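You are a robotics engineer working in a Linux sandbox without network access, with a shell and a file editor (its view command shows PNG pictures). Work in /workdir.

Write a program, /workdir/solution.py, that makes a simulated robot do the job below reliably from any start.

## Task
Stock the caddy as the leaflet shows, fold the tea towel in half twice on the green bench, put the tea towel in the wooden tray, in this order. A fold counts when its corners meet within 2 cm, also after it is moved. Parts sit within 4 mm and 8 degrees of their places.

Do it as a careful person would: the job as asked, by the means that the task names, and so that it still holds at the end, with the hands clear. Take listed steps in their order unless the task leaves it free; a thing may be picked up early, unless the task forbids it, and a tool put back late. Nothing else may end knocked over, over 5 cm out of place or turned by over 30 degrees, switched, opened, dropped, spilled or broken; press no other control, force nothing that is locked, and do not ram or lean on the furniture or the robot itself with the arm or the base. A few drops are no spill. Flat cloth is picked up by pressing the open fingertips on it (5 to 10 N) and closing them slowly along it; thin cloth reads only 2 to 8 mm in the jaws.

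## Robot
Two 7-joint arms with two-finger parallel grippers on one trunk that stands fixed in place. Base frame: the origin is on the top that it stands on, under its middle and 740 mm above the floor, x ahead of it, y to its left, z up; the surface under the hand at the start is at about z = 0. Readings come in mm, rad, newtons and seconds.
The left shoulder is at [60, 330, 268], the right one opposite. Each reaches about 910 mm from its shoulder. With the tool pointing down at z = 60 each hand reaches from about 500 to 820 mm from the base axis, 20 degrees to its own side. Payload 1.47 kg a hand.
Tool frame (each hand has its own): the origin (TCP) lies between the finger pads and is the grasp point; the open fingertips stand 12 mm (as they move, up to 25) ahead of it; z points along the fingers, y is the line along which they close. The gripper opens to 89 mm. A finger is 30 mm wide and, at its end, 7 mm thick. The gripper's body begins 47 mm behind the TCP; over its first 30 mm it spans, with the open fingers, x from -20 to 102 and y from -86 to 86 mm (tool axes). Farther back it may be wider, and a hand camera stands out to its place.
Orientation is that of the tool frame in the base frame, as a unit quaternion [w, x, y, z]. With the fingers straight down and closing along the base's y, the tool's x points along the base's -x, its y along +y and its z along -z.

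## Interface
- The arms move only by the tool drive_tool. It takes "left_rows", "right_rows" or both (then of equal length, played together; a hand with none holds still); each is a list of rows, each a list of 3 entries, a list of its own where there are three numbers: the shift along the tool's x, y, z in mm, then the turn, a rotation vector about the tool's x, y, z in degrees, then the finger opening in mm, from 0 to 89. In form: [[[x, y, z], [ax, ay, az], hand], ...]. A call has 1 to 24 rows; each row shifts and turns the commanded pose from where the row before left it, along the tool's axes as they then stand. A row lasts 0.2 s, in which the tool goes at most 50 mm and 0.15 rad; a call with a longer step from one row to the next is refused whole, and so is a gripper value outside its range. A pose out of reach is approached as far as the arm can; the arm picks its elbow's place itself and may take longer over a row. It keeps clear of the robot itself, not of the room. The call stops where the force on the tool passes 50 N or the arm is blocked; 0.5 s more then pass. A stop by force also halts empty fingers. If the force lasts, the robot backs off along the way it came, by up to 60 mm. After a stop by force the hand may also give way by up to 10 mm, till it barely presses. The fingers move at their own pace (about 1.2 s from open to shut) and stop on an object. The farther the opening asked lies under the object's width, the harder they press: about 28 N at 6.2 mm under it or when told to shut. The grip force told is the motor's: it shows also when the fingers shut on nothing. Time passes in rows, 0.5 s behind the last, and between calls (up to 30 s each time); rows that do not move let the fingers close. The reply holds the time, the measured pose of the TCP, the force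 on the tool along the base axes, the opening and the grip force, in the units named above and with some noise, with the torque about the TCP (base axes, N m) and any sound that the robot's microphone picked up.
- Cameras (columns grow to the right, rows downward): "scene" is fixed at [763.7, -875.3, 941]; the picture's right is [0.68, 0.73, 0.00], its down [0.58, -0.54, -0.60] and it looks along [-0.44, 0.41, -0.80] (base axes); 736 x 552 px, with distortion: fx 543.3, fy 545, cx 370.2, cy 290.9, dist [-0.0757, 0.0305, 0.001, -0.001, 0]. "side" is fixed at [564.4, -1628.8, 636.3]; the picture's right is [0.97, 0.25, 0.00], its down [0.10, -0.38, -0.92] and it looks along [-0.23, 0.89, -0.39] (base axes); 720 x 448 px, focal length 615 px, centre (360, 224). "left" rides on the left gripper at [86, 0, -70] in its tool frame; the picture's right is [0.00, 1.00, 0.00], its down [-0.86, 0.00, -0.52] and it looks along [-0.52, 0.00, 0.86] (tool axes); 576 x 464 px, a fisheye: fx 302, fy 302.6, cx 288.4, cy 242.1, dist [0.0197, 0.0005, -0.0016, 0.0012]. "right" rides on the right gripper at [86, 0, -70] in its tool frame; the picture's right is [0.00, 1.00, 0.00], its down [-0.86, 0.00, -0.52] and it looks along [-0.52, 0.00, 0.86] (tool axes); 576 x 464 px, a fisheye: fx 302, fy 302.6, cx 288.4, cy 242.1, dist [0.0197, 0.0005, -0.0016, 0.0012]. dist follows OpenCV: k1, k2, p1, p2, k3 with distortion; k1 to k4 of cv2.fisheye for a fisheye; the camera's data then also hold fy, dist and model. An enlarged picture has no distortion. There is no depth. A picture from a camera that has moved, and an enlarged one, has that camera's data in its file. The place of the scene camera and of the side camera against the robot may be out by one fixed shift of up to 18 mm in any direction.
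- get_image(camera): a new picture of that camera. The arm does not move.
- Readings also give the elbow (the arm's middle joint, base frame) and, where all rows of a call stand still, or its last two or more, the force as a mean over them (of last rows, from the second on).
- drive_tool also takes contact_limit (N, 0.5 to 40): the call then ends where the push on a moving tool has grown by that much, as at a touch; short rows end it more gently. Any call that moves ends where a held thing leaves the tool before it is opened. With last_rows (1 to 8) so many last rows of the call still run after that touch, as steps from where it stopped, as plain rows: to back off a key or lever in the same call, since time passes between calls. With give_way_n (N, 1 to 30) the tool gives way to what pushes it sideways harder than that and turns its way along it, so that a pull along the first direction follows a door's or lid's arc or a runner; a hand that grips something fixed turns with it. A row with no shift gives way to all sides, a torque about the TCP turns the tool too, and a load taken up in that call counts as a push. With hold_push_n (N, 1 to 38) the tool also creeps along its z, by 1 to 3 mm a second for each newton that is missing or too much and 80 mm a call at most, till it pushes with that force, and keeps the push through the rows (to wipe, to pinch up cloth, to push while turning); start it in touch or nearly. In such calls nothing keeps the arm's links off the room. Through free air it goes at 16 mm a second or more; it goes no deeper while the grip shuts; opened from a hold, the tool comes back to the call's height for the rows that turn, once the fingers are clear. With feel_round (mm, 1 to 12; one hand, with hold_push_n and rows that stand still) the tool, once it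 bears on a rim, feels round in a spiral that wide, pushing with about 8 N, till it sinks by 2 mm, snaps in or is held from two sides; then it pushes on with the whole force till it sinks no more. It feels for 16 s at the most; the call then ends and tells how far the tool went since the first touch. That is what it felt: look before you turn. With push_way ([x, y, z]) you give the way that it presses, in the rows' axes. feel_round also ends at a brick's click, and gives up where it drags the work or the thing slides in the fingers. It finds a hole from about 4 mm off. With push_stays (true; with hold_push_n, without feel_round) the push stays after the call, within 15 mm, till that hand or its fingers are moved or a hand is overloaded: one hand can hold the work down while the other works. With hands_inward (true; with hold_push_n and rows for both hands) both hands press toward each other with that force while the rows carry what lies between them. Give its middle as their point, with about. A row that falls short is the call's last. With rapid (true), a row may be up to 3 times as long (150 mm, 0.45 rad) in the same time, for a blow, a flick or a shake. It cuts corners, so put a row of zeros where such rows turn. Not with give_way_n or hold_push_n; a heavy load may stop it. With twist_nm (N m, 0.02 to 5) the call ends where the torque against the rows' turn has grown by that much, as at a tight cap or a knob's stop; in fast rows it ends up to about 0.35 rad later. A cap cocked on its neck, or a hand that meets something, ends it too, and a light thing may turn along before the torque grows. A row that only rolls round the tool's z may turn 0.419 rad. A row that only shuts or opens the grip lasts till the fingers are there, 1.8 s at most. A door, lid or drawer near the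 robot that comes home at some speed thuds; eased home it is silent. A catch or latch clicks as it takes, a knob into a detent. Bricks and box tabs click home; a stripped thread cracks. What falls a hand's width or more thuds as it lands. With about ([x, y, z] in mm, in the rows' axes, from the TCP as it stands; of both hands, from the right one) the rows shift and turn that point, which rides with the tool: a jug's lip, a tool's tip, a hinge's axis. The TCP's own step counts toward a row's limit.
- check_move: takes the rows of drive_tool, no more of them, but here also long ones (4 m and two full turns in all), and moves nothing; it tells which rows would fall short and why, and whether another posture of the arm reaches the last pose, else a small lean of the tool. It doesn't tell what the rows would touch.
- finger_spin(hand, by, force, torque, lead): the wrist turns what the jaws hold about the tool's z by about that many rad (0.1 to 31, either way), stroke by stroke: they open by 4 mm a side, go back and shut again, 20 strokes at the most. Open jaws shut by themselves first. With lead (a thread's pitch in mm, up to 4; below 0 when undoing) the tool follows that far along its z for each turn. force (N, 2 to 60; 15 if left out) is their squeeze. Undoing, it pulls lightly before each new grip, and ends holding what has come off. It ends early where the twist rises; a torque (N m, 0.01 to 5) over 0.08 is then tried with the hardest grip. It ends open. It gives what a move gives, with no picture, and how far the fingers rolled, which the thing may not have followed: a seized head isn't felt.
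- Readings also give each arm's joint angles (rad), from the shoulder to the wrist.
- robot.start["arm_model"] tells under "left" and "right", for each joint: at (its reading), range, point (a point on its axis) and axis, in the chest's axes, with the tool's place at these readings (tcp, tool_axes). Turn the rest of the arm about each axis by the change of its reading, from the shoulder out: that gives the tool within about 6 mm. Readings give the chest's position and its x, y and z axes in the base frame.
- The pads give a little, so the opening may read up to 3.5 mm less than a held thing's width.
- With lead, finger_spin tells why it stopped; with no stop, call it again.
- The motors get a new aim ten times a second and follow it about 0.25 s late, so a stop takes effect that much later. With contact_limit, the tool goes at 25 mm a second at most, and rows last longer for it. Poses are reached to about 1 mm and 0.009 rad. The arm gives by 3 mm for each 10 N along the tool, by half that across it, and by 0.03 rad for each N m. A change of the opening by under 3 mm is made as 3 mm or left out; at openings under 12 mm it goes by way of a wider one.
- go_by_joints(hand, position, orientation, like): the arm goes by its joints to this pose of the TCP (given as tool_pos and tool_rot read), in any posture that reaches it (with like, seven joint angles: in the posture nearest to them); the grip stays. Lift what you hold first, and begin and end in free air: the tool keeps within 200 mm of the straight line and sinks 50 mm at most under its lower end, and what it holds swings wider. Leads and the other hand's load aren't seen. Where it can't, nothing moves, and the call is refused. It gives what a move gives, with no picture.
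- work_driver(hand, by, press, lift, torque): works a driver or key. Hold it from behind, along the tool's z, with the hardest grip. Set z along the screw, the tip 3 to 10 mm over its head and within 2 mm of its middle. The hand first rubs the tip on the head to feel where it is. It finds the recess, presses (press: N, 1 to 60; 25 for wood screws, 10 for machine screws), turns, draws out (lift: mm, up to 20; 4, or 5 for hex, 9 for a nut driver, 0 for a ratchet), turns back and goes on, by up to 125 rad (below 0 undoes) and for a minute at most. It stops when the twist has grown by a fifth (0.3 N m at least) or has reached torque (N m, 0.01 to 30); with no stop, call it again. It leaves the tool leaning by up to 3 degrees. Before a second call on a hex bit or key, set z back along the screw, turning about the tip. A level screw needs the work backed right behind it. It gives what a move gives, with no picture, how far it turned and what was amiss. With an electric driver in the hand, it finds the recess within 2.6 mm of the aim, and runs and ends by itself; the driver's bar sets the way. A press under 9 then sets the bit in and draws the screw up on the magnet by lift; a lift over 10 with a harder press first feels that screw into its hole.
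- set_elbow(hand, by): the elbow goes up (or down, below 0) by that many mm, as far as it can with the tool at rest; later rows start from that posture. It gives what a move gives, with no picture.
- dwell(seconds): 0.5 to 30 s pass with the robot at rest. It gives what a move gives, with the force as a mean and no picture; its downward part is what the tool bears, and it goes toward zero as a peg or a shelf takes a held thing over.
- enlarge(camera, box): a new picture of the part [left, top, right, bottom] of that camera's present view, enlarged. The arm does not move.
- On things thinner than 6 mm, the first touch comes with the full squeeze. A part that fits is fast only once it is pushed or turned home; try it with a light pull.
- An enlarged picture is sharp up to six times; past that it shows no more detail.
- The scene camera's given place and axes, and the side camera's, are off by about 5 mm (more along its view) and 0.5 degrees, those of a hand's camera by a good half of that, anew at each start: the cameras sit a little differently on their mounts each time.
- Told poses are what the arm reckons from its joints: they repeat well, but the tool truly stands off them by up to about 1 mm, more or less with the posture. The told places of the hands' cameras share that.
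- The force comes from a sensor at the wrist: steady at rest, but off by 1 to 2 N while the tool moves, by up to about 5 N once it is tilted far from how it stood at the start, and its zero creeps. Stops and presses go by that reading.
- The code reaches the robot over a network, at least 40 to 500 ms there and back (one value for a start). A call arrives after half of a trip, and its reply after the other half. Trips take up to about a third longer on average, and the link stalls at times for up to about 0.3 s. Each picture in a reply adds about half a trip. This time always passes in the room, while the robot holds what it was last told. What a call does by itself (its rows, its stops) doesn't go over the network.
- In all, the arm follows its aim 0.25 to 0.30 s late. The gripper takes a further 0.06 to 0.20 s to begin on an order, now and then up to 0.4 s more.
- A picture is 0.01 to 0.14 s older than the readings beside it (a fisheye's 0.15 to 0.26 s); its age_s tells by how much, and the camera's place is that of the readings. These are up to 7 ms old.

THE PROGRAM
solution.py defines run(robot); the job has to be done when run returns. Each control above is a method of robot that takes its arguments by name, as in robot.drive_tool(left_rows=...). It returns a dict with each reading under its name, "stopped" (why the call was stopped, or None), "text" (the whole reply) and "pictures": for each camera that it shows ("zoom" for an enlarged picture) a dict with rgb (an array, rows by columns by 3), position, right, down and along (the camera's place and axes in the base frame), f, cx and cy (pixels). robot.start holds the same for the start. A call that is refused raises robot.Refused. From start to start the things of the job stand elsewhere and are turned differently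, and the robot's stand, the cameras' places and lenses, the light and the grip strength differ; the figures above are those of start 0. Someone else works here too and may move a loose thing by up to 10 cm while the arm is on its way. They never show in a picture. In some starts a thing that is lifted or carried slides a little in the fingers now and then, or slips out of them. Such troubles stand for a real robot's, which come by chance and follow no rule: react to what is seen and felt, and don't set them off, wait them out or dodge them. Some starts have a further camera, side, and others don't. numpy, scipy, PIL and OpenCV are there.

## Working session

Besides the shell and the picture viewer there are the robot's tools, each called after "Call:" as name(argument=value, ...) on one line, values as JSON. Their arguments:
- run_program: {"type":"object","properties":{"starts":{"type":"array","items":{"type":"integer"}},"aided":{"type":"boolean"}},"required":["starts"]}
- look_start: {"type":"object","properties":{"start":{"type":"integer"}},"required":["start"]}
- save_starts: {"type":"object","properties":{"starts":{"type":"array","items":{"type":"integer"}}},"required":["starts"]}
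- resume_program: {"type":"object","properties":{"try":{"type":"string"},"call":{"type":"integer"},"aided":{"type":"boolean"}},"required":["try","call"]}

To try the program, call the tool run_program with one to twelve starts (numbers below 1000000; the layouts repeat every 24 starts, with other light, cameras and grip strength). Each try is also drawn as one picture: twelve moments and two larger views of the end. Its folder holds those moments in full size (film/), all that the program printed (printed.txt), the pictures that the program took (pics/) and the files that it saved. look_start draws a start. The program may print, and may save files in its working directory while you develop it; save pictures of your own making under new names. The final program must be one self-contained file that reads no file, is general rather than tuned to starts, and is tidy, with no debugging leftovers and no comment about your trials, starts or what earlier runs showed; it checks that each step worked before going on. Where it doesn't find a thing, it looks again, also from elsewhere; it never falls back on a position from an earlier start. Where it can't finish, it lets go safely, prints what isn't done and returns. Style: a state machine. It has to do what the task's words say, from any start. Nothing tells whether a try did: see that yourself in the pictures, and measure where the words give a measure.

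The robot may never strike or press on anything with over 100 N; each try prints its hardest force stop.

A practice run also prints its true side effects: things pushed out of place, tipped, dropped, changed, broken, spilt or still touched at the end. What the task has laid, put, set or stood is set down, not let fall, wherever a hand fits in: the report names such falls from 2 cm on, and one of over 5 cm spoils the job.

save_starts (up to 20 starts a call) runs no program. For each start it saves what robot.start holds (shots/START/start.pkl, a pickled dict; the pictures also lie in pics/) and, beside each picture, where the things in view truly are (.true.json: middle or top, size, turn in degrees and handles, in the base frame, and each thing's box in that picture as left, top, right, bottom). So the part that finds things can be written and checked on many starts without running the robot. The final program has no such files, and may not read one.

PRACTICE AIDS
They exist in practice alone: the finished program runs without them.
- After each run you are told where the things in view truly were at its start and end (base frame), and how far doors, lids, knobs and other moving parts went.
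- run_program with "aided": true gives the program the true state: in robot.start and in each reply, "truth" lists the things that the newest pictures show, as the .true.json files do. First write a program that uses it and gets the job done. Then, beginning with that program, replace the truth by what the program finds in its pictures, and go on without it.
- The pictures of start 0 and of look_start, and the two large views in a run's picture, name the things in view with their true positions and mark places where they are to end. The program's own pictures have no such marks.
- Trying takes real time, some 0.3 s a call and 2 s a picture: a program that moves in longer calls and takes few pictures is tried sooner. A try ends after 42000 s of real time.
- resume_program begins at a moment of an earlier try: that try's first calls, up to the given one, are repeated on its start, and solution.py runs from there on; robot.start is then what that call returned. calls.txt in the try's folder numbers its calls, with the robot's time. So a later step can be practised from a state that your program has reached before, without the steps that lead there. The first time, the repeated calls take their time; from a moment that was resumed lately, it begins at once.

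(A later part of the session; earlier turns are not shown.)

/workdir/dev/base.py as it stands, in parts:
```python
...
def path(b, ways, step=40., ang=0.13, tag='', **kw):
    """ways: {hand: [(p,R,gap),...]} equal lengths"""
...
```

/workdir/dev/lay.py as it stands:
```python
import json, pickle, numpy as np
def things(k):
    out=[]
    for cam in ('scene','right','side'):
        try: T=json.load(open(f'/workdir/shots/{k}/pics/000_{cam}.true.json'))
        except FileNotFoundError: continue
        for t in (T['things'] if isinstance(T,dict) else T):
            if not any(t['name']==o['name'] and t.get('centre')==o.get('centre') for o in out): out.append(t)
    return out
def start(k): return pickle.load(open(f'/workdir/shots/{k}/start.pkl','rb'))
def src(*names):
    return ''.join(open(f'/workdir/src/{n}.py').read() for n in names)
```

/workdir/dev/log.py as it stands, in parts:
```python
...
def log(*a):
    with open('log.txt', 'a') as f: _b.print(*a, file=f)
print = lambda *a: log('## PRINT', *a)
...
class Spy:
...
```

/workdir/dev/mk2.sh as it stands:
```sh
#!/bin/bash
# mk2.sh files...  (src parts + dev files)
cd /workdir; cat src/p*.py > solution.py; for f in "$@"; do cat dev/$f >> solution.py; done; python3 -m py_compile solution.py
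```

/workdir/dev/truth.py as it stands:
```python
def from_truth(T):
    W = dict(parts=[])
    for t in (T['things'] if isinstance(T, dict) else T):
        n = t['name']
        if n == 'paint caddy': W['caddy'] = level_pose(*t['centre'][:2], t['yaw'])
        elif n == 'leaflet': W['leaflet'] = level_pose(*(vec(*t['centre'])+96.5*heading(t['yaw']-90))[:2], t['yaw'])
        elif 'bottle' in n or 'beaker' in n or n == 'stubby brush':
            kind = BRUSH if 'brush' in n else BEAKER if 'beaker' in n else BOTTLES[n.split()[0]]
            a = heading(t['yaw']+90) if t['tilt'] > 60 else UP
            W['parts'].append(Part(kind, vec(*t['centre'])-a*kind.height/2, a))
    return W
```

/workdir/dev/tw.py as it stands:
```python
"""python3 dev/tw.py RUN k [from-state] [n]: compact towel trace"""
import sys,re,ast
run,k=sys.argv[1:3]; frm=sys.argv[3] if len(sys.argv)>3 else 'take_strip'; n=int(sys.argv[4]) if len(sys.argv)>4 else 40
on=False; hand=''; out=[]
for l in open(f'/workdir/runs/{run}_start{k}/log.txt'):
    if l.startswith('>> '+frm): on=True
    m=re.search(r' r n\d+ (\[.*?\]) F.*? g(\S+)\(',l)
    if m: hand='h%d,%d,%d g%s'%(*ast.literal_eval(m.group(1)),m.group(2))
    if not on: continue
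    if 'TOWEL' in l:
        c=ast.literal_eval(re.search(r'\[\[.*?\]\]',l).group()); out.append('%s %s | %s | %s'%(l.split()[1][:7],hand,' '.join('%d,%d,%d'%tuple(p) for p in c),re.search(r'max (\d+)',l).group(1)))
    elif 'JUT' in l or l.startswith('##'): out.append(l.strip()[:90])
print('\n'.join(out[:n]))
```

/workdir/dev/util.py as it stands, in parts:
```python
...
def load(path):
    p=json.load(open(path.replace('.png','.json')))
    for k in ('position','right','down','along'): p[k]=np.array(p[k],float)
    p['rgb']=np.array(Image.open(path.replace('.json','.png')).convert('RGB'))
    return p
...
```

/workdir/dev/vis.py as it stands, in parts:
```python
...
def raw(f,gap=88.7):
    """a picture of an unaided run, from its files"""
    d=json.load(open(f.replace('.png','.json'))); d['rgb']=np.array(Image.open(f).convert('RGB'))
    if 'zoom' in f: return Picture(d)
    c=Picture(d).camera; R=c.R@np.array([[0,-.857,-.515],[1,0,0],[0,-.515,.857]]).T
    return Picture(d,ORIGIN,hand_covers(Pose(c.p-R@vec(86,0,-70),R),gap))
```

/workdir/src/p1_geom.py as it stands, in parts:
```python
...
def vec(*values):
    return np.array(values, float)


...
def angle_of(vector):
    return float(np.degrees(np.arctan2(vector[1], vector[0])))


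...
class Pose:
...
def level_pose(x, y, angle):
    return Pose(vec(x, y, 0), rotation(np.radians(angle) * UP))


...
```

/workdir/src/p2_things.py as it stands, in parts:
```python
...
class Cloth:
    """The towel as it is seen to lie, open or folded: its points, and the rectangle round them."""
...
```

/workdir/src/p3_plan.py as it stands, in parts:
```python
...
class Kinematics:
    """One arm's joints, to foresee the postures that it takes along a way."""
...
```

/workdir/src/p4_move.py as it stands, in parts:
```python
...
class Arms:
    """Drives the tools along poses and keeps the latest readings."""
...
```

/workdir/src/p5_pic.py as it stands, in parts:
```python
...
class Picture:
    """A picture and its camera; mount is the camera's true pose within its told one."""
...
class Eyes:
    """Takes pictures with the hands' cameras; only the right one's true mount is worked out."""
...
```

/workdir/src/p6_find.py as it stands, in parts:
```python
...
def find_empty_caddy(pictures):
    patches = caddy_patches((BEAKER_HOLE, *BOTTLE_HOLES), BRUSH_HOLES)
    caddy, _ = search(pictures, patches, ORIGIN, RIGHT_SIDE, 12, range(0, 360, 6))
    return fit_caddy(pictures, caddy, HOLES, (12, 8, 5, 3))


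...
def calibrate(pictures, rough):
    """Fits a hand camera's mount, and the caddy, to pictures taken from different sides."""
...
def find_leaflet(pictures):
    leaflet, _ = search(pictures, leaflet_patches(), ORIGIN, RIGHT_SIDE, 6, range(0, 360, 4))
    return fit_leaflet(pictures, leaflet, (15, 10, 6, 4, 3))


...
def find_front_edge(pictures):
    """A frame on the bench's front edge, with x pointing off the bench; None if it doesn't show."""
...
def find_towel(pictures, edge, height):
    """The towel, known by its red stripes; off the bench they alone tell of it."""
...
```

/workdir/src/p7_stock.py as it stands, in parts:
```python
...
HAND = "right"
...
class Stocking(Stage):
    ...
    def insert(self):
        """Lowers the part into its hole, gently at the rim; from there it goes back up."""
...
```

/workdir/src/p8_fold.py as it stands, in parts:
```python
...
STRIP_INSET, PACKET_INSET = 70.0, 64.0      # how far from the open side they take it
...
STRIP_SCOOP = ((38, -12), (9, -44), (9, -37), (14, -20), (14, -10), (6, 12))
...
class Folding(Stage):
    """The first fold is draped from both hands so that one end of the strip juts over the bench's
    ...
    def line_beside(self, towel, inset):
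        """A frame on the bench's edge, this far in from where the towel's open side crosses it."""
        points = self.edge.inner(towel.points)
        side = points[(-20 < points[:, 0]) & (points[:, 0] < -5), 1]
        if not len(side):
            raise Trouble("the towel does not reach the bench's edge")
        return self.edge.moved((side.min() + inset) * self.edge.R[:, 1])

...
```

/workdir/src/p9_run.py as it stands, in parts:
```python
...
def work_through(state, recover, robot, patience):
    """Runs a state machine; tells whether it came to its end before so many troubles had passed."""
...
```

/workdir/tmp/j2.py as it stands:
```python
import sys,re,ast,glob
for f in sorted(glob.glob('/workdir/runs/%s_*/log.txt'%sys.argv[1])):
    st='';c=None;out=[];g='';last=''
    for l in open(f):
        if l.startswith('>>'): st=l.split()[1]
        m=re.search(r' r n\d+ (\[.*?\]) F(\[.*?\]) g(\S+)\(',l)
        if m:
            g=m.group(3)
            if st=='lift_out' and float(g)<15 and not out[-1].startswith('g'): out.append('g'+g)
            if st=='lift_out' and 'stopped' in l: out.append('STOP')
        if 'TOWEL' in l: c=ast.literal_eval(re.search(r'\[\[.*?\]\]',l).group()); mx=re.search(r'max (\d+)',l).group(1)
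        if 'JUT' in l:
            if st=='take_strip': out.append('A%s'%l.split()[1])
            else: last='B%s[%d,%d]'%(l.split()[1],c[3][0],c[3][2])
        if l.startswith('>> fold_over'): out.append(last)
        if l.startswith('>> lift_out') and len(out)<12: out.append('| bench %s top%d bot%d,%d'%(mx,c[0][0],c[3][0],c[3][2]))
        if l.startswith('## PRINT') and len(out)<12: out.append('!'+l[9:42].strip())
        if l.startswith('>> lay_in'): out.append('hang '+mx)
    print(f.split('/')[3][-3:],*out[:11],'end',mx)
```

Call:
run_program(starts=[100,101,102,103,104,105,106,107,108,109,110,111], aided=true)

```text
start 100: the program ran to its end; ended at 189 s after 89 calls; force stops 0; side effects: none; picture: runs/035_start100/film.png
truly, at the start (base frame, mm): paint caddy middle [155.0, -664.0, 23.0], turned 78.0 degrees; rinsing beaker middle [307.0, -774.0, 35.0], turned 100.0 degrees; purple paint bottle middle [331.0, -856.0, 50.0], turned -142.0 degrees; orange paint bottle middle [398.0, -725.0, 50.0], turned -159.0 degrees; black paint bottle middle [317.0, -693.0, 50.0], turned 168.0 degrees; stubby brush middle [431.0, -611.0, 22.0], turned 112.0 degrees; stubby brush middle [416.0, -572.0, 22.0], turned 112.0 degrees; stubby brush middle [401.0, -533.0, 22.0], turned 112.0 degrees; tea towel middle [300.0, -306.0, 1.0], its own corners [[449.0, -121.0, 1.0], [166.0, -119.0, 1.0], [157.0, -482.0, 1.0], [441.0, -484.0, 1.0]], 100% lying open; green bench top [170.0, -280.0, 0.0], turned 90.0 degrees; towel tray top [320.0, 10.0, 5.0], turned 90.0 degrees; leaflet middle [-37.0, -630.0, 133.0], turned 90.0 degrees; wooden tray middle [320.0, 10.0, 15.0], turned 90.0 degrees
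truly, at the end (base frame, mm): paint caddy middle [155.0, -664.0, 23.0], turned 78.0 degrees; rinsing beaker middle [307.0, -774.0, 35.0], turned 100.0 degrees; purple paint bottle middle [331.0, -856.0, 50.0], turned -142.0 degrees; orange paint bottle middle [398.0, -725.0, 50.0], turned -159.0 degrees; black paint bottle middle [317.0, -693.0, 50.0], turned 168.0 degrees; stubby brush middle [431.0, -611.0, 22.0], turned 112.0 degrees; stubby brush middle [416.0, -572.0, 22.0], turned 112.0 degrees; stubby brush middle [401.0, -533.0, 22.0], turned 112.0 degrees; tea towel middle [318.0, 5.0, 9.0], its own corners [[410.0, -63.0, 10.0], [408.0, -56.0, 9.0], [405.0, -60.0, 7.0], [401.0, -62.0, 6.0]], 27% lying open; green bench top [170.0, -280.0, 0.0], turned 90.0 degrees; towel tray top [320.0, 10.0, 5.0], turned 90.0 degrees; wooden tray middle [320.0, 10.0, 15.0], turned 90.0 degrees

start 101: the program ran to its end; ended at 181 s after 83 calls; force stops 0; side effects: none; picture: runs/035_start101/film.png
truly, at the start (base frame, mm): paint caddy middle [169.0, -615.0, 23.0], turned 91.0 degrees; rinsing beaker middle [196.0, -850.0, 35.0], turned 82.0 degrees; purple paint bottle middle [465.0, -760.0, 50.0], turned -170.0 degrees; orange paint bottle middle [393.0, -692.0, 50.0], turned 168.0 degrees; black paint bottle middle [335.0, -712.0, 50.0], turned 172.0 degrees; stubby brush middle [430.0, -621.0, 22.0], turned 82.0 degrees; stubby brush middle [436.0, -580.0, 22.0], turned 82.0 degrees; stubby brush middle [442.0, -538.0, 22.0], turned 82.0 degrees; tea towel middle [300.0, -306.0, 1.0], its own corners [[449.0, -121.0, 1.0], [166.0, -119.0, 1.0], [157.0, -482.0, 1.0], [440.0, -485.0, 1.0]], 100% lying open; green bench top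 [170.0, -280.0, 0.0], turned 90.0 degrees; towel tray top [320.0, 10.0, 5.0], turned 90.0 degrees; leaflet middle [-44.0, -644.0, 133.0], turned 95.0 degrees; wooden tray middle [320.0, 10.0, 15.0], turned 90.0 degrees
truly, at the end (base frame, mm): paint caddy middle [169.0, -615.0, 23.0], turned 91.0 degrees; rinsing beaker middle [196.0, -850.0, 35.0], turned 82.0 degrees; purple paint bottle middle [465.0, -760.0, 50.0], turned -170.0 degrees; orange paint bottle middle [393.0, -692.0, 50.0], turned 168.0 degrees; black paint bottle middle [335.0, -712.0, 50.0], turned 172.0 degrees; stubby brush middle [430.0, -621.0, 22.0], turned 82.0 degrees; stubby brush middle [436.0, -580.0, 22.0], turned 82.0 degrees; stubby brush middle [442.0, -538.0, 22.0], turned 82.0 degrees; tea towel middle [315.0, 6.0, 9.0], its own corners [[408.0, -66.0, 11.0], [403.0, -60.0, 9.0], [400.0, -58.0, 8.0], [393.0, -65.0, 6.0]], 27% lying open; green bench top [170.0, -280.0, 0.0], turned 90.0 degrees; towel tray top [320.0, 10.0, 5.0], turned 90.0 degrees; wooden tray middle [320.0, 10.0, 15.0], turned 90.0 degrees

start 102: the program ran to its end; ended at 190 s after 83 calls; force stops 0; side effects: none; picture: runs/035_start102/film.png
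truly, at the start (base frame, mm): paint caddy middle [144.0, -642.0, 23.0], turned 84.0 degrees; rinsing beaker middle [298.0, -745.0, 35.0], turned 74.0 degrees; purple paint bottle middle [330.0, -871.0, 50.0], turned -179.0 degrees; orange paint bottle middle [452.0, -731.0, 50.0], turned -169.0 degrees; black paint bottle middle [381.0, -713.0, 50.0], turned -158.0 degrees; stubby brush middle [391.0, -611.0, 22.0], turned 57.0 degrees; stubby brush middle [414.0, -576.0, 22.0], turned 57.0 degrees; stubby brush middle [437.0, -541.0, 22.0], turned 57.0 degrees; tea towel middle [300.0, -306.0, 1.0], its own corners [[449.0, -121.0, 1.0], [166.0, -119.0, 1.0], [157.0, -482.0, 1.0], [441.0, -484.0, 1.0]], 100% lying open; green bench top [170.0, -280.0, 0.0], turned 90.0 degrees; towel tray top [320.0, 10.0, 5.0], turned 90.0 degrees; leaflet middle [-59.0, -673.0, 133.0], turned 89.0 degrees; wooden tray middle [320.0, 10.0, 15.0], turned 90.0 degrees
truly, at the end (base frame, mm): paint caddy middle [144.0, -642.0, 23.0], turned 84.0 degrees; rinsing beaker middle [298.0, -745.0, 35.0], turned 74.0 degrees; purple paint bottle middle [330.0, -871.0, 50.0], turned -179.0 degrees; orange paint bottle middle [452.0, -731.0, 50.0], turned -169.0 degrees; black paint bottle middle [381.0, -713.0, 50.0], turned -158.0 degrees; stubby brush middle [391.0, -611.0, 22.0], turned 57.0 degrees; stubby brush middle [414.0, -576.0, 22.0], turned 57.0 degrees; stubby brush middle [437.0, -541.0, 22.0], turned 57.0 degrees; tea towel middle [313.0, 8.0, 9.0], its own corners [[401.0, -62.0, 11.0], [397.0, -55.0, 9.0], [401.0, -55.0, 8.0], [399.0, -63.0, 6.0]], 27% lying open; green bench top [170.0, -280.0, 0.0], turned 90.0 degrees; towel tray top [320.0, 10.0, 5.0], turned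 90.0 degrees; wooden tray middle [320.0, 10.0, 15.0], turned 90.0 degrees

start 103: the program ran to its end; ended at 207 s after 87 calls; force stops 0; side effects: none; picture: runs/035_start103/film.png
truly, at the start (base frame, mm): paint caddy middle [219.0, -618.0, 23.0], turned 92.0 degrees; rinsing beaker middle [310.0, -783.0, 35.0], turned 95.0 degrees; purple paint bottle middle [396.0, -845.0, 50.0], turned 180.0 degrees; orange paint bottle middle [417.0, -736.0, 50.0], turned 161.0 degrees; black paint bottle middle [352.0, -685.0, 50.0], turned 157.0 degrees; stubby brush middle [406.0, -604.0, 22.0], turned 65.0 degrees; stubby brush middle [424.0, -566.0, 22.0], turned 65.0 degrees; stubby brush middle [442.0, -528.0, 22.0], turned 65.0 degrees; tea towel middle [300.0, -306.0, 1.0], its own corners [[449.0, -121.0, 1.0], [166.0, -119.0, 1.0], [157.0, -482.0, 1.0], [441.0, -484.0, 1.0]], 100% lying open; green bench top [170.0, -280.0, 0.0], turned 90.0 degrees; towel tray top [320.0, 10.0, 5.0], turned 90.0 degrees; wooden tray middle [320.0, 10.0, 15.0], turned 90.0 degrees; leaflet middle [-28.0, -660.0, 133.0], turned 89.0 degrees
truly, at the end (base frame, mm): paint caddy middle [219.0, -618.0, 23.0], turned 92.0 degrees; rinsing beaker middle [310.0, -783.0, 35.0], turned 95.0 degrees; purple paint bottle middle [396.0, -845.0, 50.0], turned 180.0 degrees; orange paint bottle middle [417.0, -736.0, 50.0], turned 161.0 degrees; black paint bottle middle [352.0, -685.0, 50.0], turned 157.0 degrees; stubby brush middle [406.0, -604.0, 22.0], turned 65.0 degrees; stubby brush middle [424.0, -566.0, 22.0], turned 65.0 degrees; stubby brush middle [442.0, -528.0, 22.0], turned 65.0 degrees; tea towel middle [315.0, 7.0, 9.0], its own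 corners [[405.0, -66.0, 11.0], [403.0, -59.0, 9.0], [401.0, -57.0, 7.0], [394.0, -62.0, 6.0]], 27% lying open; green bench top [170.0, -280.0, 0.0], turned 90.0 degrees; towel tray top [320.0, 10.0, 5.0], turned 90.0 degrees; wooden tray middle [320.0, 10.0, 15.0], turned 90.0 degrees

start 104: the program ran to its end; ended at 232 s after 116 calls; force stops 0; side effects: none; picture: runs/035_start104/film.png
truly, at the start (base frame, mm): paint caddy middle [135.0, -666.0, 23.0], turned 89.0 degrees; rinsing beaker middle [273.0, -841.0, 35.0], turned 100.0 degrees; purple paint bottle middle [371.0, -847.0, 50.0], turned -162.0 degrees; orange paint bottle middle [477.0, -713.0, 50.0], turned -169.0 degrees; black paint bottle middle [267.0, -733.0, 50.0], turned -160.0 degrees; stubby brush middle [357.0, -630.0, 22.0], turned 94.0 degrees; stubby brush middle [354.0, -589.0, 22.0], turned 94.0 degrees; stubby brush middle [352.0, -547.0, 22.0], turned 94.0 degrees; tea towel middle [300.0, -306.0, 1.0], its own corners [[449.0, -121.0, 1.0], [166.0, -119.0, 1.0], [157.0, -482.0, 1.0], [440.0, -485.0, 1.0]], 100% lying open; green bench top [170.0, -280.0, 0.0], turned 90.0 degrees; towel tray top [320.0, 10.0, 5.0], turned 90.0 degrees; wooden tray middle [320.0, 10.0, 15.0], turned 90.0 degrees; leaflet middle [-57.0, -667.0, 133.0], turned 88.0 degrees
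truly, at the end (base frame, mm): paint caddy middle [135.0, -666.0, 23.0], turned 89.0 degrees; rinsing beaker middle [273.0, -841.0, 35.0], turned 100.0 degrees; purple paint bottle middle [371.0, -847.0, 50.0], turned -162.0 degrees; orange paint bottle middle [477.0, -713.0, 50.0], turned -169.0 degrees; black paint bottle middle [267.0, -733.0, 50.0], turned -160.0 degrees; stubby brush middle [357.0, -630.0, 22.0], turned 94.0 degrees; stubby brush middle [354.0, -589.0, 22.0], turned 94.0 degrees; stubby brush middle [352.0, -547.0, 22.0], turned 94.0 degrees; tea towel middle [320.0, 7.0, 9.0], its own corners [[411.0, -61.0, 10.0], [409.0, -53.0, 9.0], [406.0, -57.0, 8.0], [405.0, -61.0, 6.0]], 27% lying open; green bench top [170.0, -280.0, 0.0], turned 90.0 degrees; towel tray top [320.0, 10.0, 5.0], turned 90.0 degrees; wooden tray middle [320.0, 10.0, 15.0], turned 90.0 degrees

start 105: the program ran to its end; ended at 187 s after 87 calls; force stops 0; side effects: none; picture: runs/035_start105/film.png
truly, at the start (base frame, mm): paint caddy middle [178.0, -684.0, 23.0], turned 83.0 degrees; rinsing beaker middle [354.0, -740.0, 35.0], turned 63.0 degrees; purple paint bottle middle [305.0, -844.0, 50.0], turned -164.0 degrees; orange paint bottle middle [434.0, -734.0, 50.0], turned 160.0 degrees; black paint bottle middle [291.0, -612.0, 50.0], turned -154.0 degrees; stubby brush middle [407.0, -618.0, 22.0], turned 68.0 degrees; stubby brush middle [422.0, -579.0, 22.0], turned 68.0 degrees; stubby brush middle [438.0, -540.0, 22.0], turned 68.0 degrees; tea towel middle [300.0, -306.0, 1.0], its own corners [[449.0, -121.0, 1.0], [166.0, -119.0, 1.0], [157.0, -482.0, 1.0], [441.0, -484.0, 1.0]], 100% lying open; green bench top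 [170.0, -280.0, 0.0], turned 90.0 degrees; towel tray top [320.0, 10.0, 5.0], turned 90.0 degrees; leaflet middle [-30.0, -638.0, 133.0], turned 84.0 degrees; wooden tray middle [320.0, 10.0, 15.0], turned 90.0 degrees
truly, at the end (base frame, mm): paint caddy middle [178.0, -684.0, 23.0], turned 83.0 degrees; rinsing beaker middle [354.0, -740.0, 35.0], turned 63.0 degrees; purple paint bottle middle [305.0, -844.0, 50.0], turned -164.0 degrees; orange paint bottle middle [434.0, -734.0, 50.0], turned 160.0 degrees; black paint bottle middle [291.0, -612.0, 50.0], turned -154.0 degrees; stubby brush middle [407.0, -618.0, 22.0], turned 68.0 degrees; stubby brush middle [422.0, -579.0, 22.0], turned 68.0 degrees; stubby brush middle [438.0, -540.0, 22.0], turned 68.0 degrees; tea towel middle [325.0, 8.0, 9.0], its own corners [[414.0, -63.0, 10.0], [410.0, -58.0, 9.0], [412.0, -54.0, 8.0], [408.0, -62.0, 6.0]], 27% lying open; green bench top [170.0, -280.0, 0.0], turned 90.0 degrees; towel tray top [320.0, 10.0, 5.0], turned 90.0 degrees; wooden tray middle [320.0, 10.0, 15.0], turned 90.0 degrees

start 106: the program ran to its end; ended at 259 s after 104 calls; force stops 0; side effects: none; picture: runs/035_start106/film.png
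truly, at the start (base frame, mm): paint caddy middle [178.0, -628.0, 23.0], turned 94.0 degrees; rinsing beaker middle [213.0, -796.0, 35.0], turned 102.0 degrees; purple paint bottle middle [417.0, -809.0, 50.0], turned 150.0 degrees; orange paint bottle middle [431.0, -737.0, 50.0], turned 170.0 degrees; black paint bottle middle [348.0, -700.0, 50.0], turned 149.0 degrees; stubby brush middle [424.0, -620.0, 22.0], turned 76.0 degrees; stubby brush middle [434.0, -579.0, 22.0], turned 76.0 degrees; stubby brush middle [444.0, -539.0, 22.0], turned 76.0 degrees; tea towel middle [300.0, -306.0, 1.0], its own corners [[449.0, -121.0, 1.0], [166.0, -119.0, 1.0], [157.0, -482.0, 1.0], [440.0, -485.0, 1.0]], 100% lying open; green bench top [170.0, -280.0, 0.0], turned 90.0 degrees; towel tray top [320.0, 10.0, 5.0], turned 90.0 degrees; leaflet middle [-37.0, -640.0, 133.0], turned 82.0 degrees; wooden tray middle [320.0, 10.0, 15.0], turned 90.0 degrees
truly, at the end (base frame, mm): paint caddy middle [178.0, -628.0, 23.0], turned 94.0 degrees; rinsing beaker middle [213.0, -796.0, 35.0], turned 102.0 degrees; purple paint bottle middle [417.0, -809.0, 50.0], turned 150.0 degrees; orange paint bottle middle [431.0, -737.0, 50.0], turned 170.0 degrees; black paint bottle middle [348.0, -700.0, 50.0], turned 149.0 degrees; stubby brush middle [424.0, -620.0, 22.0], turned 76.0 degrees; stubby brush middle [434.0, -579.0, 22.0], turned 76.0 degrees; stubby brush middle [444.0, -539.0, 22.0], turned 76.0 degrees; tea towel middle [321.0, 8.0, 9.0], its own corners [[412.0, -61.0, 10.0], [408.0, -54.0, 9.0], [408.0, -55.0, 7.0], [406.0, -62.0, 6.0]], 27% lying open; green bench top [170.0, -280.0, 0.0], turned 90.0 degrees; towel tray top [320.0, 10.0, 5.0], turned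 90.0 degrees; wooden tray middle [320.0, 10.0, 15.0], turned 90.0 degrees

start 107: the program ran to its end; ended at 192 s after 81 calls; force stops 0; side effects: none; picture: runs/035_start107/film.png
truly, at the start (base frame, mm): paint caddy middle [218.0, -646.0, 23.0], turned 94.0 degrees; rinsing beaker middle [217.0, -836.0, 35.0], turned 80.0 degrees; purple paint bottle middle [400.0, -755.0, 50.0], turned -169.0 degrees; orange paint bottle middle [473.0, -705.0, 50.0], turned -171.0 degrees; black paint bottle middle [339.0, -705.0, 50.0], turned -173.0 degrees; stubby brush middle [406.0, -637.0, 22.0], turned 102.0 degrees; stubby brush middle [398.0, -596.0, 22.0], turned 102.0 degrees; stubby brush middle [389.0, -555.0, 22.0], turned 102.0 degrees; tea towel middle [300.0, -306.0, 1.0], its own corners [[449.0, -121.0, 1.0], [166.0, -119.0, 1.0], [157.0, -482.0, 1.0], [440.0, -485.0, 1.0]], 100% lying open; green bench top [170.0, -280.0, 0.0], turned 90.0 degrees; towel tray top [320.0, 10.0, 5.0], turned 90.0 degrees; leaflet middle [2.0, -726.0, 133.0], turned 80.0 degrees; wooden tray middle [320.0, 10.0, 15.0], turned 90.0 degrees
truly, at the end (base frame, mm): paint caddy middle [218.0, -646.0, 23.0], turned 94.0 degrees; rinsing beaker middle [217.0, -836.0, 35.0], turned 80.0 degrees; purple paint bottle middle [400.0, -755.0, 50.0], turned -169.0 degrees; orange paint bottle middle [473.0, -705.0, 50.0], turned -171.0 degrees; black paint bottle middle [339.0, -705.0, 50.0], turned -173.0 degrees; stubby brush middle [406.0, -637.0, 22.0], turned 102.0 degrees; stubby brush middle [398.0, -596.0, 22.0], turned 102.0 degrees; stubby brush middle [389.0, -555.0, 22.0], turned 102.0 degrees; tea towel middle [315.0, 9.0, 10.0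], its own corners [[402.0, -62.0, 11.0], [397.0, -57.0, 9.0], [407.0, -50.0, 7.0], [402.0, -62.0, 6.0]], 27% lying open; green bench top [170.0, -280.0, 0.0], turned 90.0 degrees; towel tray top [320.0, 10.0, 5.0], turned 90.0 degrees; wooden tray middle [320.0, 10.0, 15.0], turned 90.0 degrees

start 108: the program ran to its end; ended at 193 s after 97 calls; force stops 0; side effects: none; picture: runs/035_start108/film.png
truly, at the start (base frame, mm): paint caddy middle [203.0, -634.0, 23.0], turned 96.0 degrees; rinsing beaker middle [382.0, -751.0, 35.0], turned 69.0 degrees; purple paint bottle middle [334.0, -856.0, 50.0], turned -148.0 degrees; orange paint bottle middle [454.0, -737.0, 50.0], turned -162.0 degrees; black paint bottle middle [311.0, -682.0, 50.0], turned -144.0 degrees; stubby brush middle [451.0, -624.0, 22.0], turned 123.0 degrees; stubby brush middle [428.0, -589.0, 22.0], turned 123.0 degrees; stubby brush middle [405.0, -553.0, 22.0], turned 123.0 degrees; tea towel middle [300.0, -306.0, 1.0], its own corners [[449.0, -121.0, 1.0], [166.0, -119.0, 1.0], [157.0, -482.0, 1.0], [440.0, -485.0, 1.0]], 100% lying open; green bench top [170.0, -280.0, 0.0], turned 90.0 degrees; towel tray top [320.0, 10.0, 5.0], turned 90.0 degrees; leaflet middle [-49.0, -621.0, 133.0], turned 87.0 degrees; wooden tray middle [320.0, 10.0, 15.0], turned 90.0 degrees
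truly, at the end (base frame, mm): paint caddy middle [203.0, -634.0, 23.0], turned 96.0 degrees; rinsing beaker middle [382.0, -751.0, 35.0], turned 69.0 degrees; purple paint bottle middle [334.0, -856.0, 50.0], turned -148.0 degrees; orange paint bottle middle [454.0, -737.0, 50.0], turned -162.0 degrees; black paint bottle middle [311.0, -682.0, 50.0], turned -144.0 degrees; stubby brush middle [451.0, -624.0, 22.0], turned 123.0 degrees; stubby brush middle [428.0, -589.0, 22.0], turned 123.0 degrees; stubby brush middle [405.0, -553.0, 22.0], turned 123.0 degrees; tea towel middle [313.0, 7.0, 9.0], its own corners [[400.0, -64.0, 11.0], [396.0, -58.0, 9.0], [403.0, -55.0, 7.0], [399.0, -62.0, 6.0]], 27% lying open; green bench top [170.0, -280.0, 0.0], turned 90.0 degrees; towel tray top [320.0, 10.0, 5.0], turned 90.0 degrees; wooden tray middle [320.0, 10.0, 15.0], turned 90.0 degrees

start 109: the program ran to its end; ended at 192 s after 95 calls; force stops 0; side effects: none; picture: runs/035_start109/film.png
truly, at the start (base frame, mm): paint caddy middle [225.0, -684.0, 23.0], turned 94.0 degrees; rinsing beaker middle [335.0, -772.0, 35.0], turned 97.0 degrees; purple paint bottle middle [461.0, -800.0, 50.0], turned 158.0 degrees; orange paint bottle middle [388.0, -683.0, 50.0], turned 170.0 degrees; black paint bottle middle [334.0, -698.0, 50.0], turned -171.0 degrees; stubby brush middle [422.0, -604.0, 22.0], turned 95.0 degrees; stubby brush middle [418.0, -562.0, 22.0], turned 95.0 degrees; stubby brush middle [414.0, -520.0, 22.0], turned 95.0 degrees; tea towel middle [300.0, -306.0, 1.0], its own corners [[449.0, -121.0, 1.0], [166.0, -119.0, 1.0], [157.0, -482.0, 1.0], [440.0, -485.0, 1.0]], 100% lying open; green bench top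 [170.0, -280.0, 0.0], turned 90.0 degrees; towel tray top [320.0, 10.0, 5.0], turned 90.0 degrees; leaflet middle [27.0, -632.0, 133.0], turned 85.0 degrees; wooden tray middle [320.0, 10.0, 15.0], turned 90.0 degrees
truly, at the end (base frame, mm): paint caddy middle [225.0, -684.0, 23.0], turned 94.0 degrees; rinsing beaker middle [335.0, -772.0, 35.0], turned 97.0 degrees; purple paint bottle middle [461.0, -800.0, 50.0], turned 158.0 degrees; orange paint bottle middle [388.0, -683.0, 50.0], turned 170.0 degrees; black paint bottle middle [334.0, -698.0, 50.0], turned -171.0 degrees; stubby brush middle [422.0, -604.0, 22.0], turned 95.0 degrees; stubby brush middle [418.0, -562.0, 22.0], turned 95.0 degrees; stubby brush middle [414.0, -520.0, 22.0], turned 95.0 degrees; tea towel middle [316.0, 5.0, 9.0], its own corners [[404.0, -63.0, 11.0], [401.0, -59.0, 9.0], [405.0, -56.0, 8.0], [403.0, -63.0, 6.0]], 27% lying open; green bench top [170.0, -280.0, 0.0], turned 90.0 degrees; towel tray top [320.0, 10.0, 5.0], turned 90.0 degrees; wooden tray middle [320.0, 10.0, 15.0], turned 90.0 degrees

start 110: the program ran to its end; ended at 214 s after 85 calls; force stops 0; side effects: none; picture: runs/035_start110/film.png
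truly, at the start (base frame, mm): paint caddy middle [169.0, -638.0, 23.0], turned 72.0 degrees; rinsing beaker middle [205.0, -842.0, 35.0], turned 52.0 degrees; purple paint bottle middle [400.0, -802.0, 50.0], turned 161.0 degrees; orange paint bottle middle [447.0, -728.0, 50.0], turned -178.0 degrees; black paint bottle middle [311.0, -707.0, 50.0], turned 155.0 degrees; stubby brush middle [382.0, -618.0, 22.0], turned 68.0 degrees; stubby brush middle [398.0, -579.0, 22.0], turned 68.0 degrees; stubby brush middle [413.0, -540.0, 22.0], turned 68.0 degrees; tea towel middle [300.0, -306.0, 1.0], its own corners [[449.0, -121.0, 1.0], [166.0, -119.0, 1.0], [157.0, -482.0, 1.0], [440.0, -485.0, 1.0]], 100% lying open; green bench top [170.0, -280.0, 0.0], turned 90.0 degrees; towel tray top [320.0, 10.0, 5.0], turned 90.0 degrees; leaflet middle [-52.0, -625.0, 133.0], turned 90.0 degrees; wooden tray middle [320.0, 10.0, 15.0], turned 90.0 degrees
truly, at the end (base frame, mm): paint caddy middle [169.0, -638.0, 23.0], turned 72.0 degrees; rinsing beaker middle [205.0, -842.0, 35.0], turned 52.0 degrees; purple paint bottle middle [400.0, -802.0, 50.0], turned 161.0 degrees; orange paint bottle middle [447.0, -728.0, 50.0], turned -178.0 degrees; black paint bottle middle [311.0, -707.0, 50.0], turned 155.0 degrees; stubby brush middle [382.0, -618.0, 22.0], turned 68.0 degrees; stubby brush middle [398.0, -579.0, 22.0], turned 68.0 degrees; stubby brush middle [413.0, -540.0, 22.0], turned 68.0 degrees; tea towel middle [319.0, 7.0, 9.0], its own corners [[410.0, -60.0, 11.0], [408.0, -52.0, 9.0], [408.0, -55.0, 8.0], [406.0, -61.0, 6.0]], 27% lying open; green bench top [170.0, -280.0, 0.0], turned 90.0 degrees; towel tray top [320.0, 10.0, 5.0], turned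 90.0 degrees; wooden tray middle [320.0, 10.0, 15.0], turned 90.0 degrees

start 111: the program ran to its end; ended at 192 s after 83 calls; force stops 0; side effects: none; picture: runs/035_start111/film.png
truly, at the start (base frame, mm): paint caddy middle [171.0, -685.0, 23.0], turned 103.0 degrees; rinsing beaker middle [465.0, -712.0, 35.0], turned 69.0 degrees; purple paint bottle middle [351.0, -866.0, 50.0], turned 149.0 degrees; orange paint bottle middle [395.0, -726.0, 50.0], turned -175.0 degrees; black paint bottle middle [326.0, -681.0, 50.0], turned 170.0 degrees; stubby brush middle [392.0, -627.0, 22.0], turned 97.0 degrees; stubby brush middle [387.0, -585.0, 22.0], turned 97.0 degrees; stubby brush middle [382.0, -544.0, 22.0], turned 97.0 degrees; tea towel middle [300.0, -306.0, 1.0], its own corners [[449.0, -121.0, 1.0], [166.0, -119.0, 1.0], [157.0, -482.0, 1.0], [440.0, -485.0, 1.0]], 100% lying open; green bench top [170.0, -280.0, 0.0], turned 90.0 degrees; towel tray top [320.0, 10.0, 5.0], turned 90.0 degrees; leaflet middle [-29.0, -668.0, 133.0], turned 89.0 degrees; wooden tray middle [320.0, 10.0, 15.0], turned 90.0 degrees
truly, at the end (base frame, mm): paint caddy middle [171.0, -685.0, 23.0], turned 103.0 degrees; rinsing beaker middle [465.0, -712.0, 35.0], turned 69.0 degrees; purple paint bottle middle [351.0, -866.0, 50.0], turned 149.0 degrees; orange paint bottle middle [395.0, -726.0, 50.0], turned -175.0 degrees; black paint bottle middle [326.0, -681.0, 50.0], turned 170.0 degrees; stubby brush middle [392.0, -627.0, 22.0], turned 97.0 degrees; stubby brush middle [387.0, -585.0, 22.0], turned 97.0 degrees; stubby brush middle [382.0, -544.0, 22.0], turned 97.0 degrees; tea towel middle [321.0, 8.0, 9.0], its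 own corners [[412.0, -62.0, 11.0], [410.0, -54.0, 9.0], [408.0, -54.0, 8.0], [406.0, -61.0, 6.0]], 27% lying open; green bench top [170.0, -280.0, 0.0], turned 90.0 degrees; towel tray top [320.0, 10.0, 5.0], turned 90.0 degrees; wooden tray middle [320.0, 10.0, 15.0], turned 90.0 degrees
```

```bash
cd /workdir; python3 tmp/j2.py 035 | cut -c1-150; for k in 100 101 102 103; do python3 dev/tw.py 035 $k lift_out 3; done
```

```text
100 A31.1 B22.1[533,-4] | bench 12 top543 bot534,-5 g4.3 hang 19 !Done: the caddy is stocked, and t end 10
101 A23.8 B22.8[535,-5] | bench 13 top546 bot535,-6 g4.4 hang 28 !Done: the caddy is stocked, and t end 16
102 A29.8 B23.8[534,-5] | bench 12 top541 bot534,-5 g4.8 hang 20 !Done: the caddy is stocked, and t end 9
103 A27.3 B18.3[534,-4] | bench 12 top544 bot535,-5 g4.3 hang 23 !Done: the caddy is stocked, and t end 13
104 A28.1 B22.1[535,-5] | bench 13 top543 bot535,-6 g4.3 hang 16 !Done: the caddy is stocked, and t end 9
105 A22.7 B24.7[538,-8] | bench 11 top546 bot538,-10 g4.4 hang 17 !Done: the caddy is stocked, and t end 9
106 A30.4 B24.4[535,-5] | bench 11 top543 bot535,-5 g4.3 hang 15 !Done: the caddy is stocked, and t end 9
107 A30.6 B21.6[531,-1] | bench 13 top538 bot531,0 g4.3 hang 18 !Done: the caddy is stocked, and t end 14
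108 A30.4 B15.4[531,-1] | bench 9 top535 bot531,-1 g4.4 hang 15 !Done: the caddy is stocked, and t end 10
109 A30.8 B14.8[530,0] | bench 8 top534 bot530,0 g4.5 hang 14 !Done: the caddy is stocked, and t end 8
110 A28.7 B19.7[536,-5] | bench 13 top544 bot537,-6 g4.4 hang 19 !Done: the caddy is stocked, and t end 10
111 A26.5 B23.5[536,-6] | bench 12 top545 bot537,-7 g4.3 hang 18 !Done: the caddy is stocked, and t end 9
## FAULT miss
lift_ou h491,-180,48 g88.7 | 537,-241,22 536,-234,21 533,-239,15 532,-240,9 | 14
lift_ou h534,-180,29 g4.3 | 534,-243,27 533,-235,25 531,-240,19 531,-241,12 | 15
## FAULT miss
lift_ou h493,-177,49 g88.7 | 539,-242,26 535,-235,20 535,-235,17 534,-241,12 | 15
lift_ou h535,-176,29 g4.4 | 541,-244,27 537,-237,20 536,-236,15 535,-239,9 | 20
## FAULT miss
lift_ou h492,-174,49 g88.8 | 534,-237,20 531,-230,16 533,-230,14 532,-237,9 | 11
lift_ou h534,-175,29 g4.8 | 529,-240,25 527,-232,20 529,-232,18 531,-238,9 | 16
## FAULT miss
lift_ou h492,-180,48 g88.8 | 535,-244,18 533,-237,16 531,-236,12 529,-239,1 | 19
lift_ou h534,-179,29 g4.3 | 532,-247,25 530,-239,22 530,-238,15 531,-239,4 | 22
```

```bash
cd /workdir && cat > tmp/n9.py <<'EOF'
import sys; sys.path.insert(0,'/workdir/dev')
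from vis import *
d='/workdir/runs/032_start128/pics/'
F=sorted(glob.glob(d+'*right.png')); V=[raw(f) for f in F[1:4]]
caddy,mnt,fit=calibrate(V,find_empty_caddy(V)[0]); lf=find_leaflet(V)[0]
v=raw(d+'246_right.png'); v=Picture(v.data,mnt,v.covers); E=find_front_edge([v]); T=find_towel([v],E,6)
S=Folding.__new__(Folding); S.edge=E; L=S.line_beside(T,PACKET_INSET); print(fit,L.p,angle_of(E.R[:,0]))
st=pickle.load(open('/workdir/shots/8/start.pkl','rb'))
P=lambda p:'Pose(np.array(%r), np.array(%r))'%(p.p.tolist(),p.R.tolist())
open('/workdir/dev/pk3.py','w').write(f'''
OLD_FIRST = True
def run(robot):
    robot = Spy(robot); arms = Arms(robot); eyes = Eyes(robot, arms); eyes.mount = {P(mnt)}
    st = Stocking(arms, eyes, Kinematics({{'arm_model': {json.loads(json.dumps(st['arm_model']))!r}, 'chest position': {list(map(float,st['chest position']))!r}}}, HAND))
    st.caddy, st.leaflet = {P(caddy)}, {P(lf)}
    F = Folding(st); F.edge = {P(E)}; F.tray = level_pose(321, 11, 0); F.open_size = vec(363, 283); F.folds = 2
    F.towel = Cloth(None, None, vec(184, 145)); F.line = {P(L)}
    arms.opening['left'] = 24.0
    go, grip, n = Folding.go_over_end, Folding.grip_end, []
    Folding.go_over_end = lambda s, i: go(s, i) if n else None
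    def g(s, sc):
        n.append(1); return grip(s, STRIP_SCOOP if OLD_FIRST and len(n) == 1 else sc)
    Folding.grip_end = g
    log(work_through(F.lift_out, F.recover, robot, 3))
''')
EOF
python3 tmp/n9.py && dev/mk2.sh log.py pk3.py
```

```text
0.9976525821596244 [ 520.21 -175.94    0.  ] 0.265261469004786
```

Call:
resume_program(try="032_start128", call=211, aided=true)

```text
start 128: the program ran to its end; ended at 460 s after 34 calls; force stops 0; side effects: none; picture: runs/036_start128/film.png
truly, at the start (base frame, mm): paint caddy middle [135.0, -666.0, 23.0], turned 89.0 degrees; rinsing beaker middle [273.0, -841.0, 35.0], turned 100.0 degrees; purple paint bottle middle [371.0, -847.0, 50.0], turned -162.0 degrees; orange paint bottle middle [477.0, -713.0, 50.0], turned -169.0 degrees; black paint bottle middle [267.0, -733.0, 50.0], turned -160.0 degrees; stubby brush middle [357.0, -630.0, 22.0], turned 94.0 degrees; stubby brush middle [354.0, -589.0, 22.0], turned 94.0 degrees; stubby brush middle [352.0, -547.0, 22.0], turned 94.0 degrees; tea towel middle [300.0, -306.0, 1.0], its own corners [[449.0, -121.0, 1.0], [166.0, -119.0, 1.0], [157.0, -482.0, 1.0], [440.0, -485.0, 1.0]], 100% lying open; green bench top [170.0, -280.0, 0.0], turned 90.0 degrees; towel tray top [320.0, 10.0, 5.0], turned 90.0 degrees; leaflet middle [-57.0, -667.0, 133.0], turned 88.0 degrees; wooden tray middle [320.0, 10.0, 15.0], turned 90.0 degrees; brush rest middle [364.0, -588.0, 12.0], turned 94.0 degrees
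truly, at the end (base frame, mm): paint caddy middle [135.0, -666.0, 23.0], turned 89.0 degrees; rinsing beaker middle [152.0, -752.0, 55.0], turned 100.0 degrees; purple paint bottle middle [153.0, -687.0, 70.0], turned -162.0 degrees; orange paint bottle middle [154.0, -630.0, 70.0], turned -169.0 degrees; black paint bottle middle [155.0, -574.0, 70.0], turned -115.0 degrees; stubby brush middle [101.0, -630.0, 83.0], turned 103.0 degrees; stubby brush middle [101.0, -686.0, 83.0], turned 93.0 degrees; stubby brush middle [103.0, -573.0, 83.0], turned 65.0 degrees; tea towel middle [316.0, 7.0, 9.0], its own corners [[408.0, -60.0, 11.0], [404.0, -54.0, 9.0], [407.0, -51.0, 8.0], [403.0, -61.0, 6.0]], 27% lying open; green bench top [170.0, -280.0, 0.0], turned 90.0 degrees; towel tray top [320.0, 10.0, 5.0], turned 90.0 degrees; wooden tray middle [320.0, 10.0, 15.0], turned 90.0 degrees
```

```bash
cd /workdir; python3 dev/tw.py 036 128 lift_out 22; grep -c 'not all four' runs/036_start128/log.txt
```

```text
lift_ou h537,-176,87 g88.9 | 541,-240,5 536,-234,4 537,-233,-3 533,-242,-4 | 12
lift_ou h500,-176,48 g88.9 | 539,-240,14 534,-234,11 537,-232,10 534,-240,4 | 11
lift_ou h542,-175,30 g3.0 | 539,-240,16 536,-233,10 539,-231,11 534,-241,-4 | 21
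lift_ou h542,-175,29 g16.3 | 542,-240,8 537,-234,5 540,-231,3 534,-241,-3 | 14
lift_ou h577,-175,62 g16.3 | 542,-240,5 537,-234,3 538,-232,-4 533,-241,-4 | 13
## PRINT lift_out: not all four layers are in the fingers
lift_ou h494,-175,49 g88.9 | 537,-239,22 533,-233,17 536,-230,16 533,-240,10 | 13
lift_ou h535,-176,29 g4.6 | 536,-241,26 533,-234,20 536,-231,19 535,-239,10 | 16
lift_ou h388,-176,220 g4.6 | 382,-242,218 385,-235,214 395,-231,215 397,-240,208 | 18
lay_in_ h237,2,216 g4.6 | 234,-63,215 235,-56,211 243,-52,209 245,-61,202 | 17
lay_in_ h237,2,216 g4.6 | 234,-63,215 235,-56,210 243,-52,209 244,-61,202 | 17
lay_in_ h388,4,42 g4.6 | 389,-61,39 389,-54,34 393,-50,33 397,-58,24 | 17
lay_in_ h387,4,41 g18.2 | 402,-60,30 399,-54,26 402,-50,25 401,-59,18 | 12
lay_in_ h409,4,82 g18.2 | 408,-60,11 404,-54,9 407,-51,8 403,-61,6 | 11
1
```

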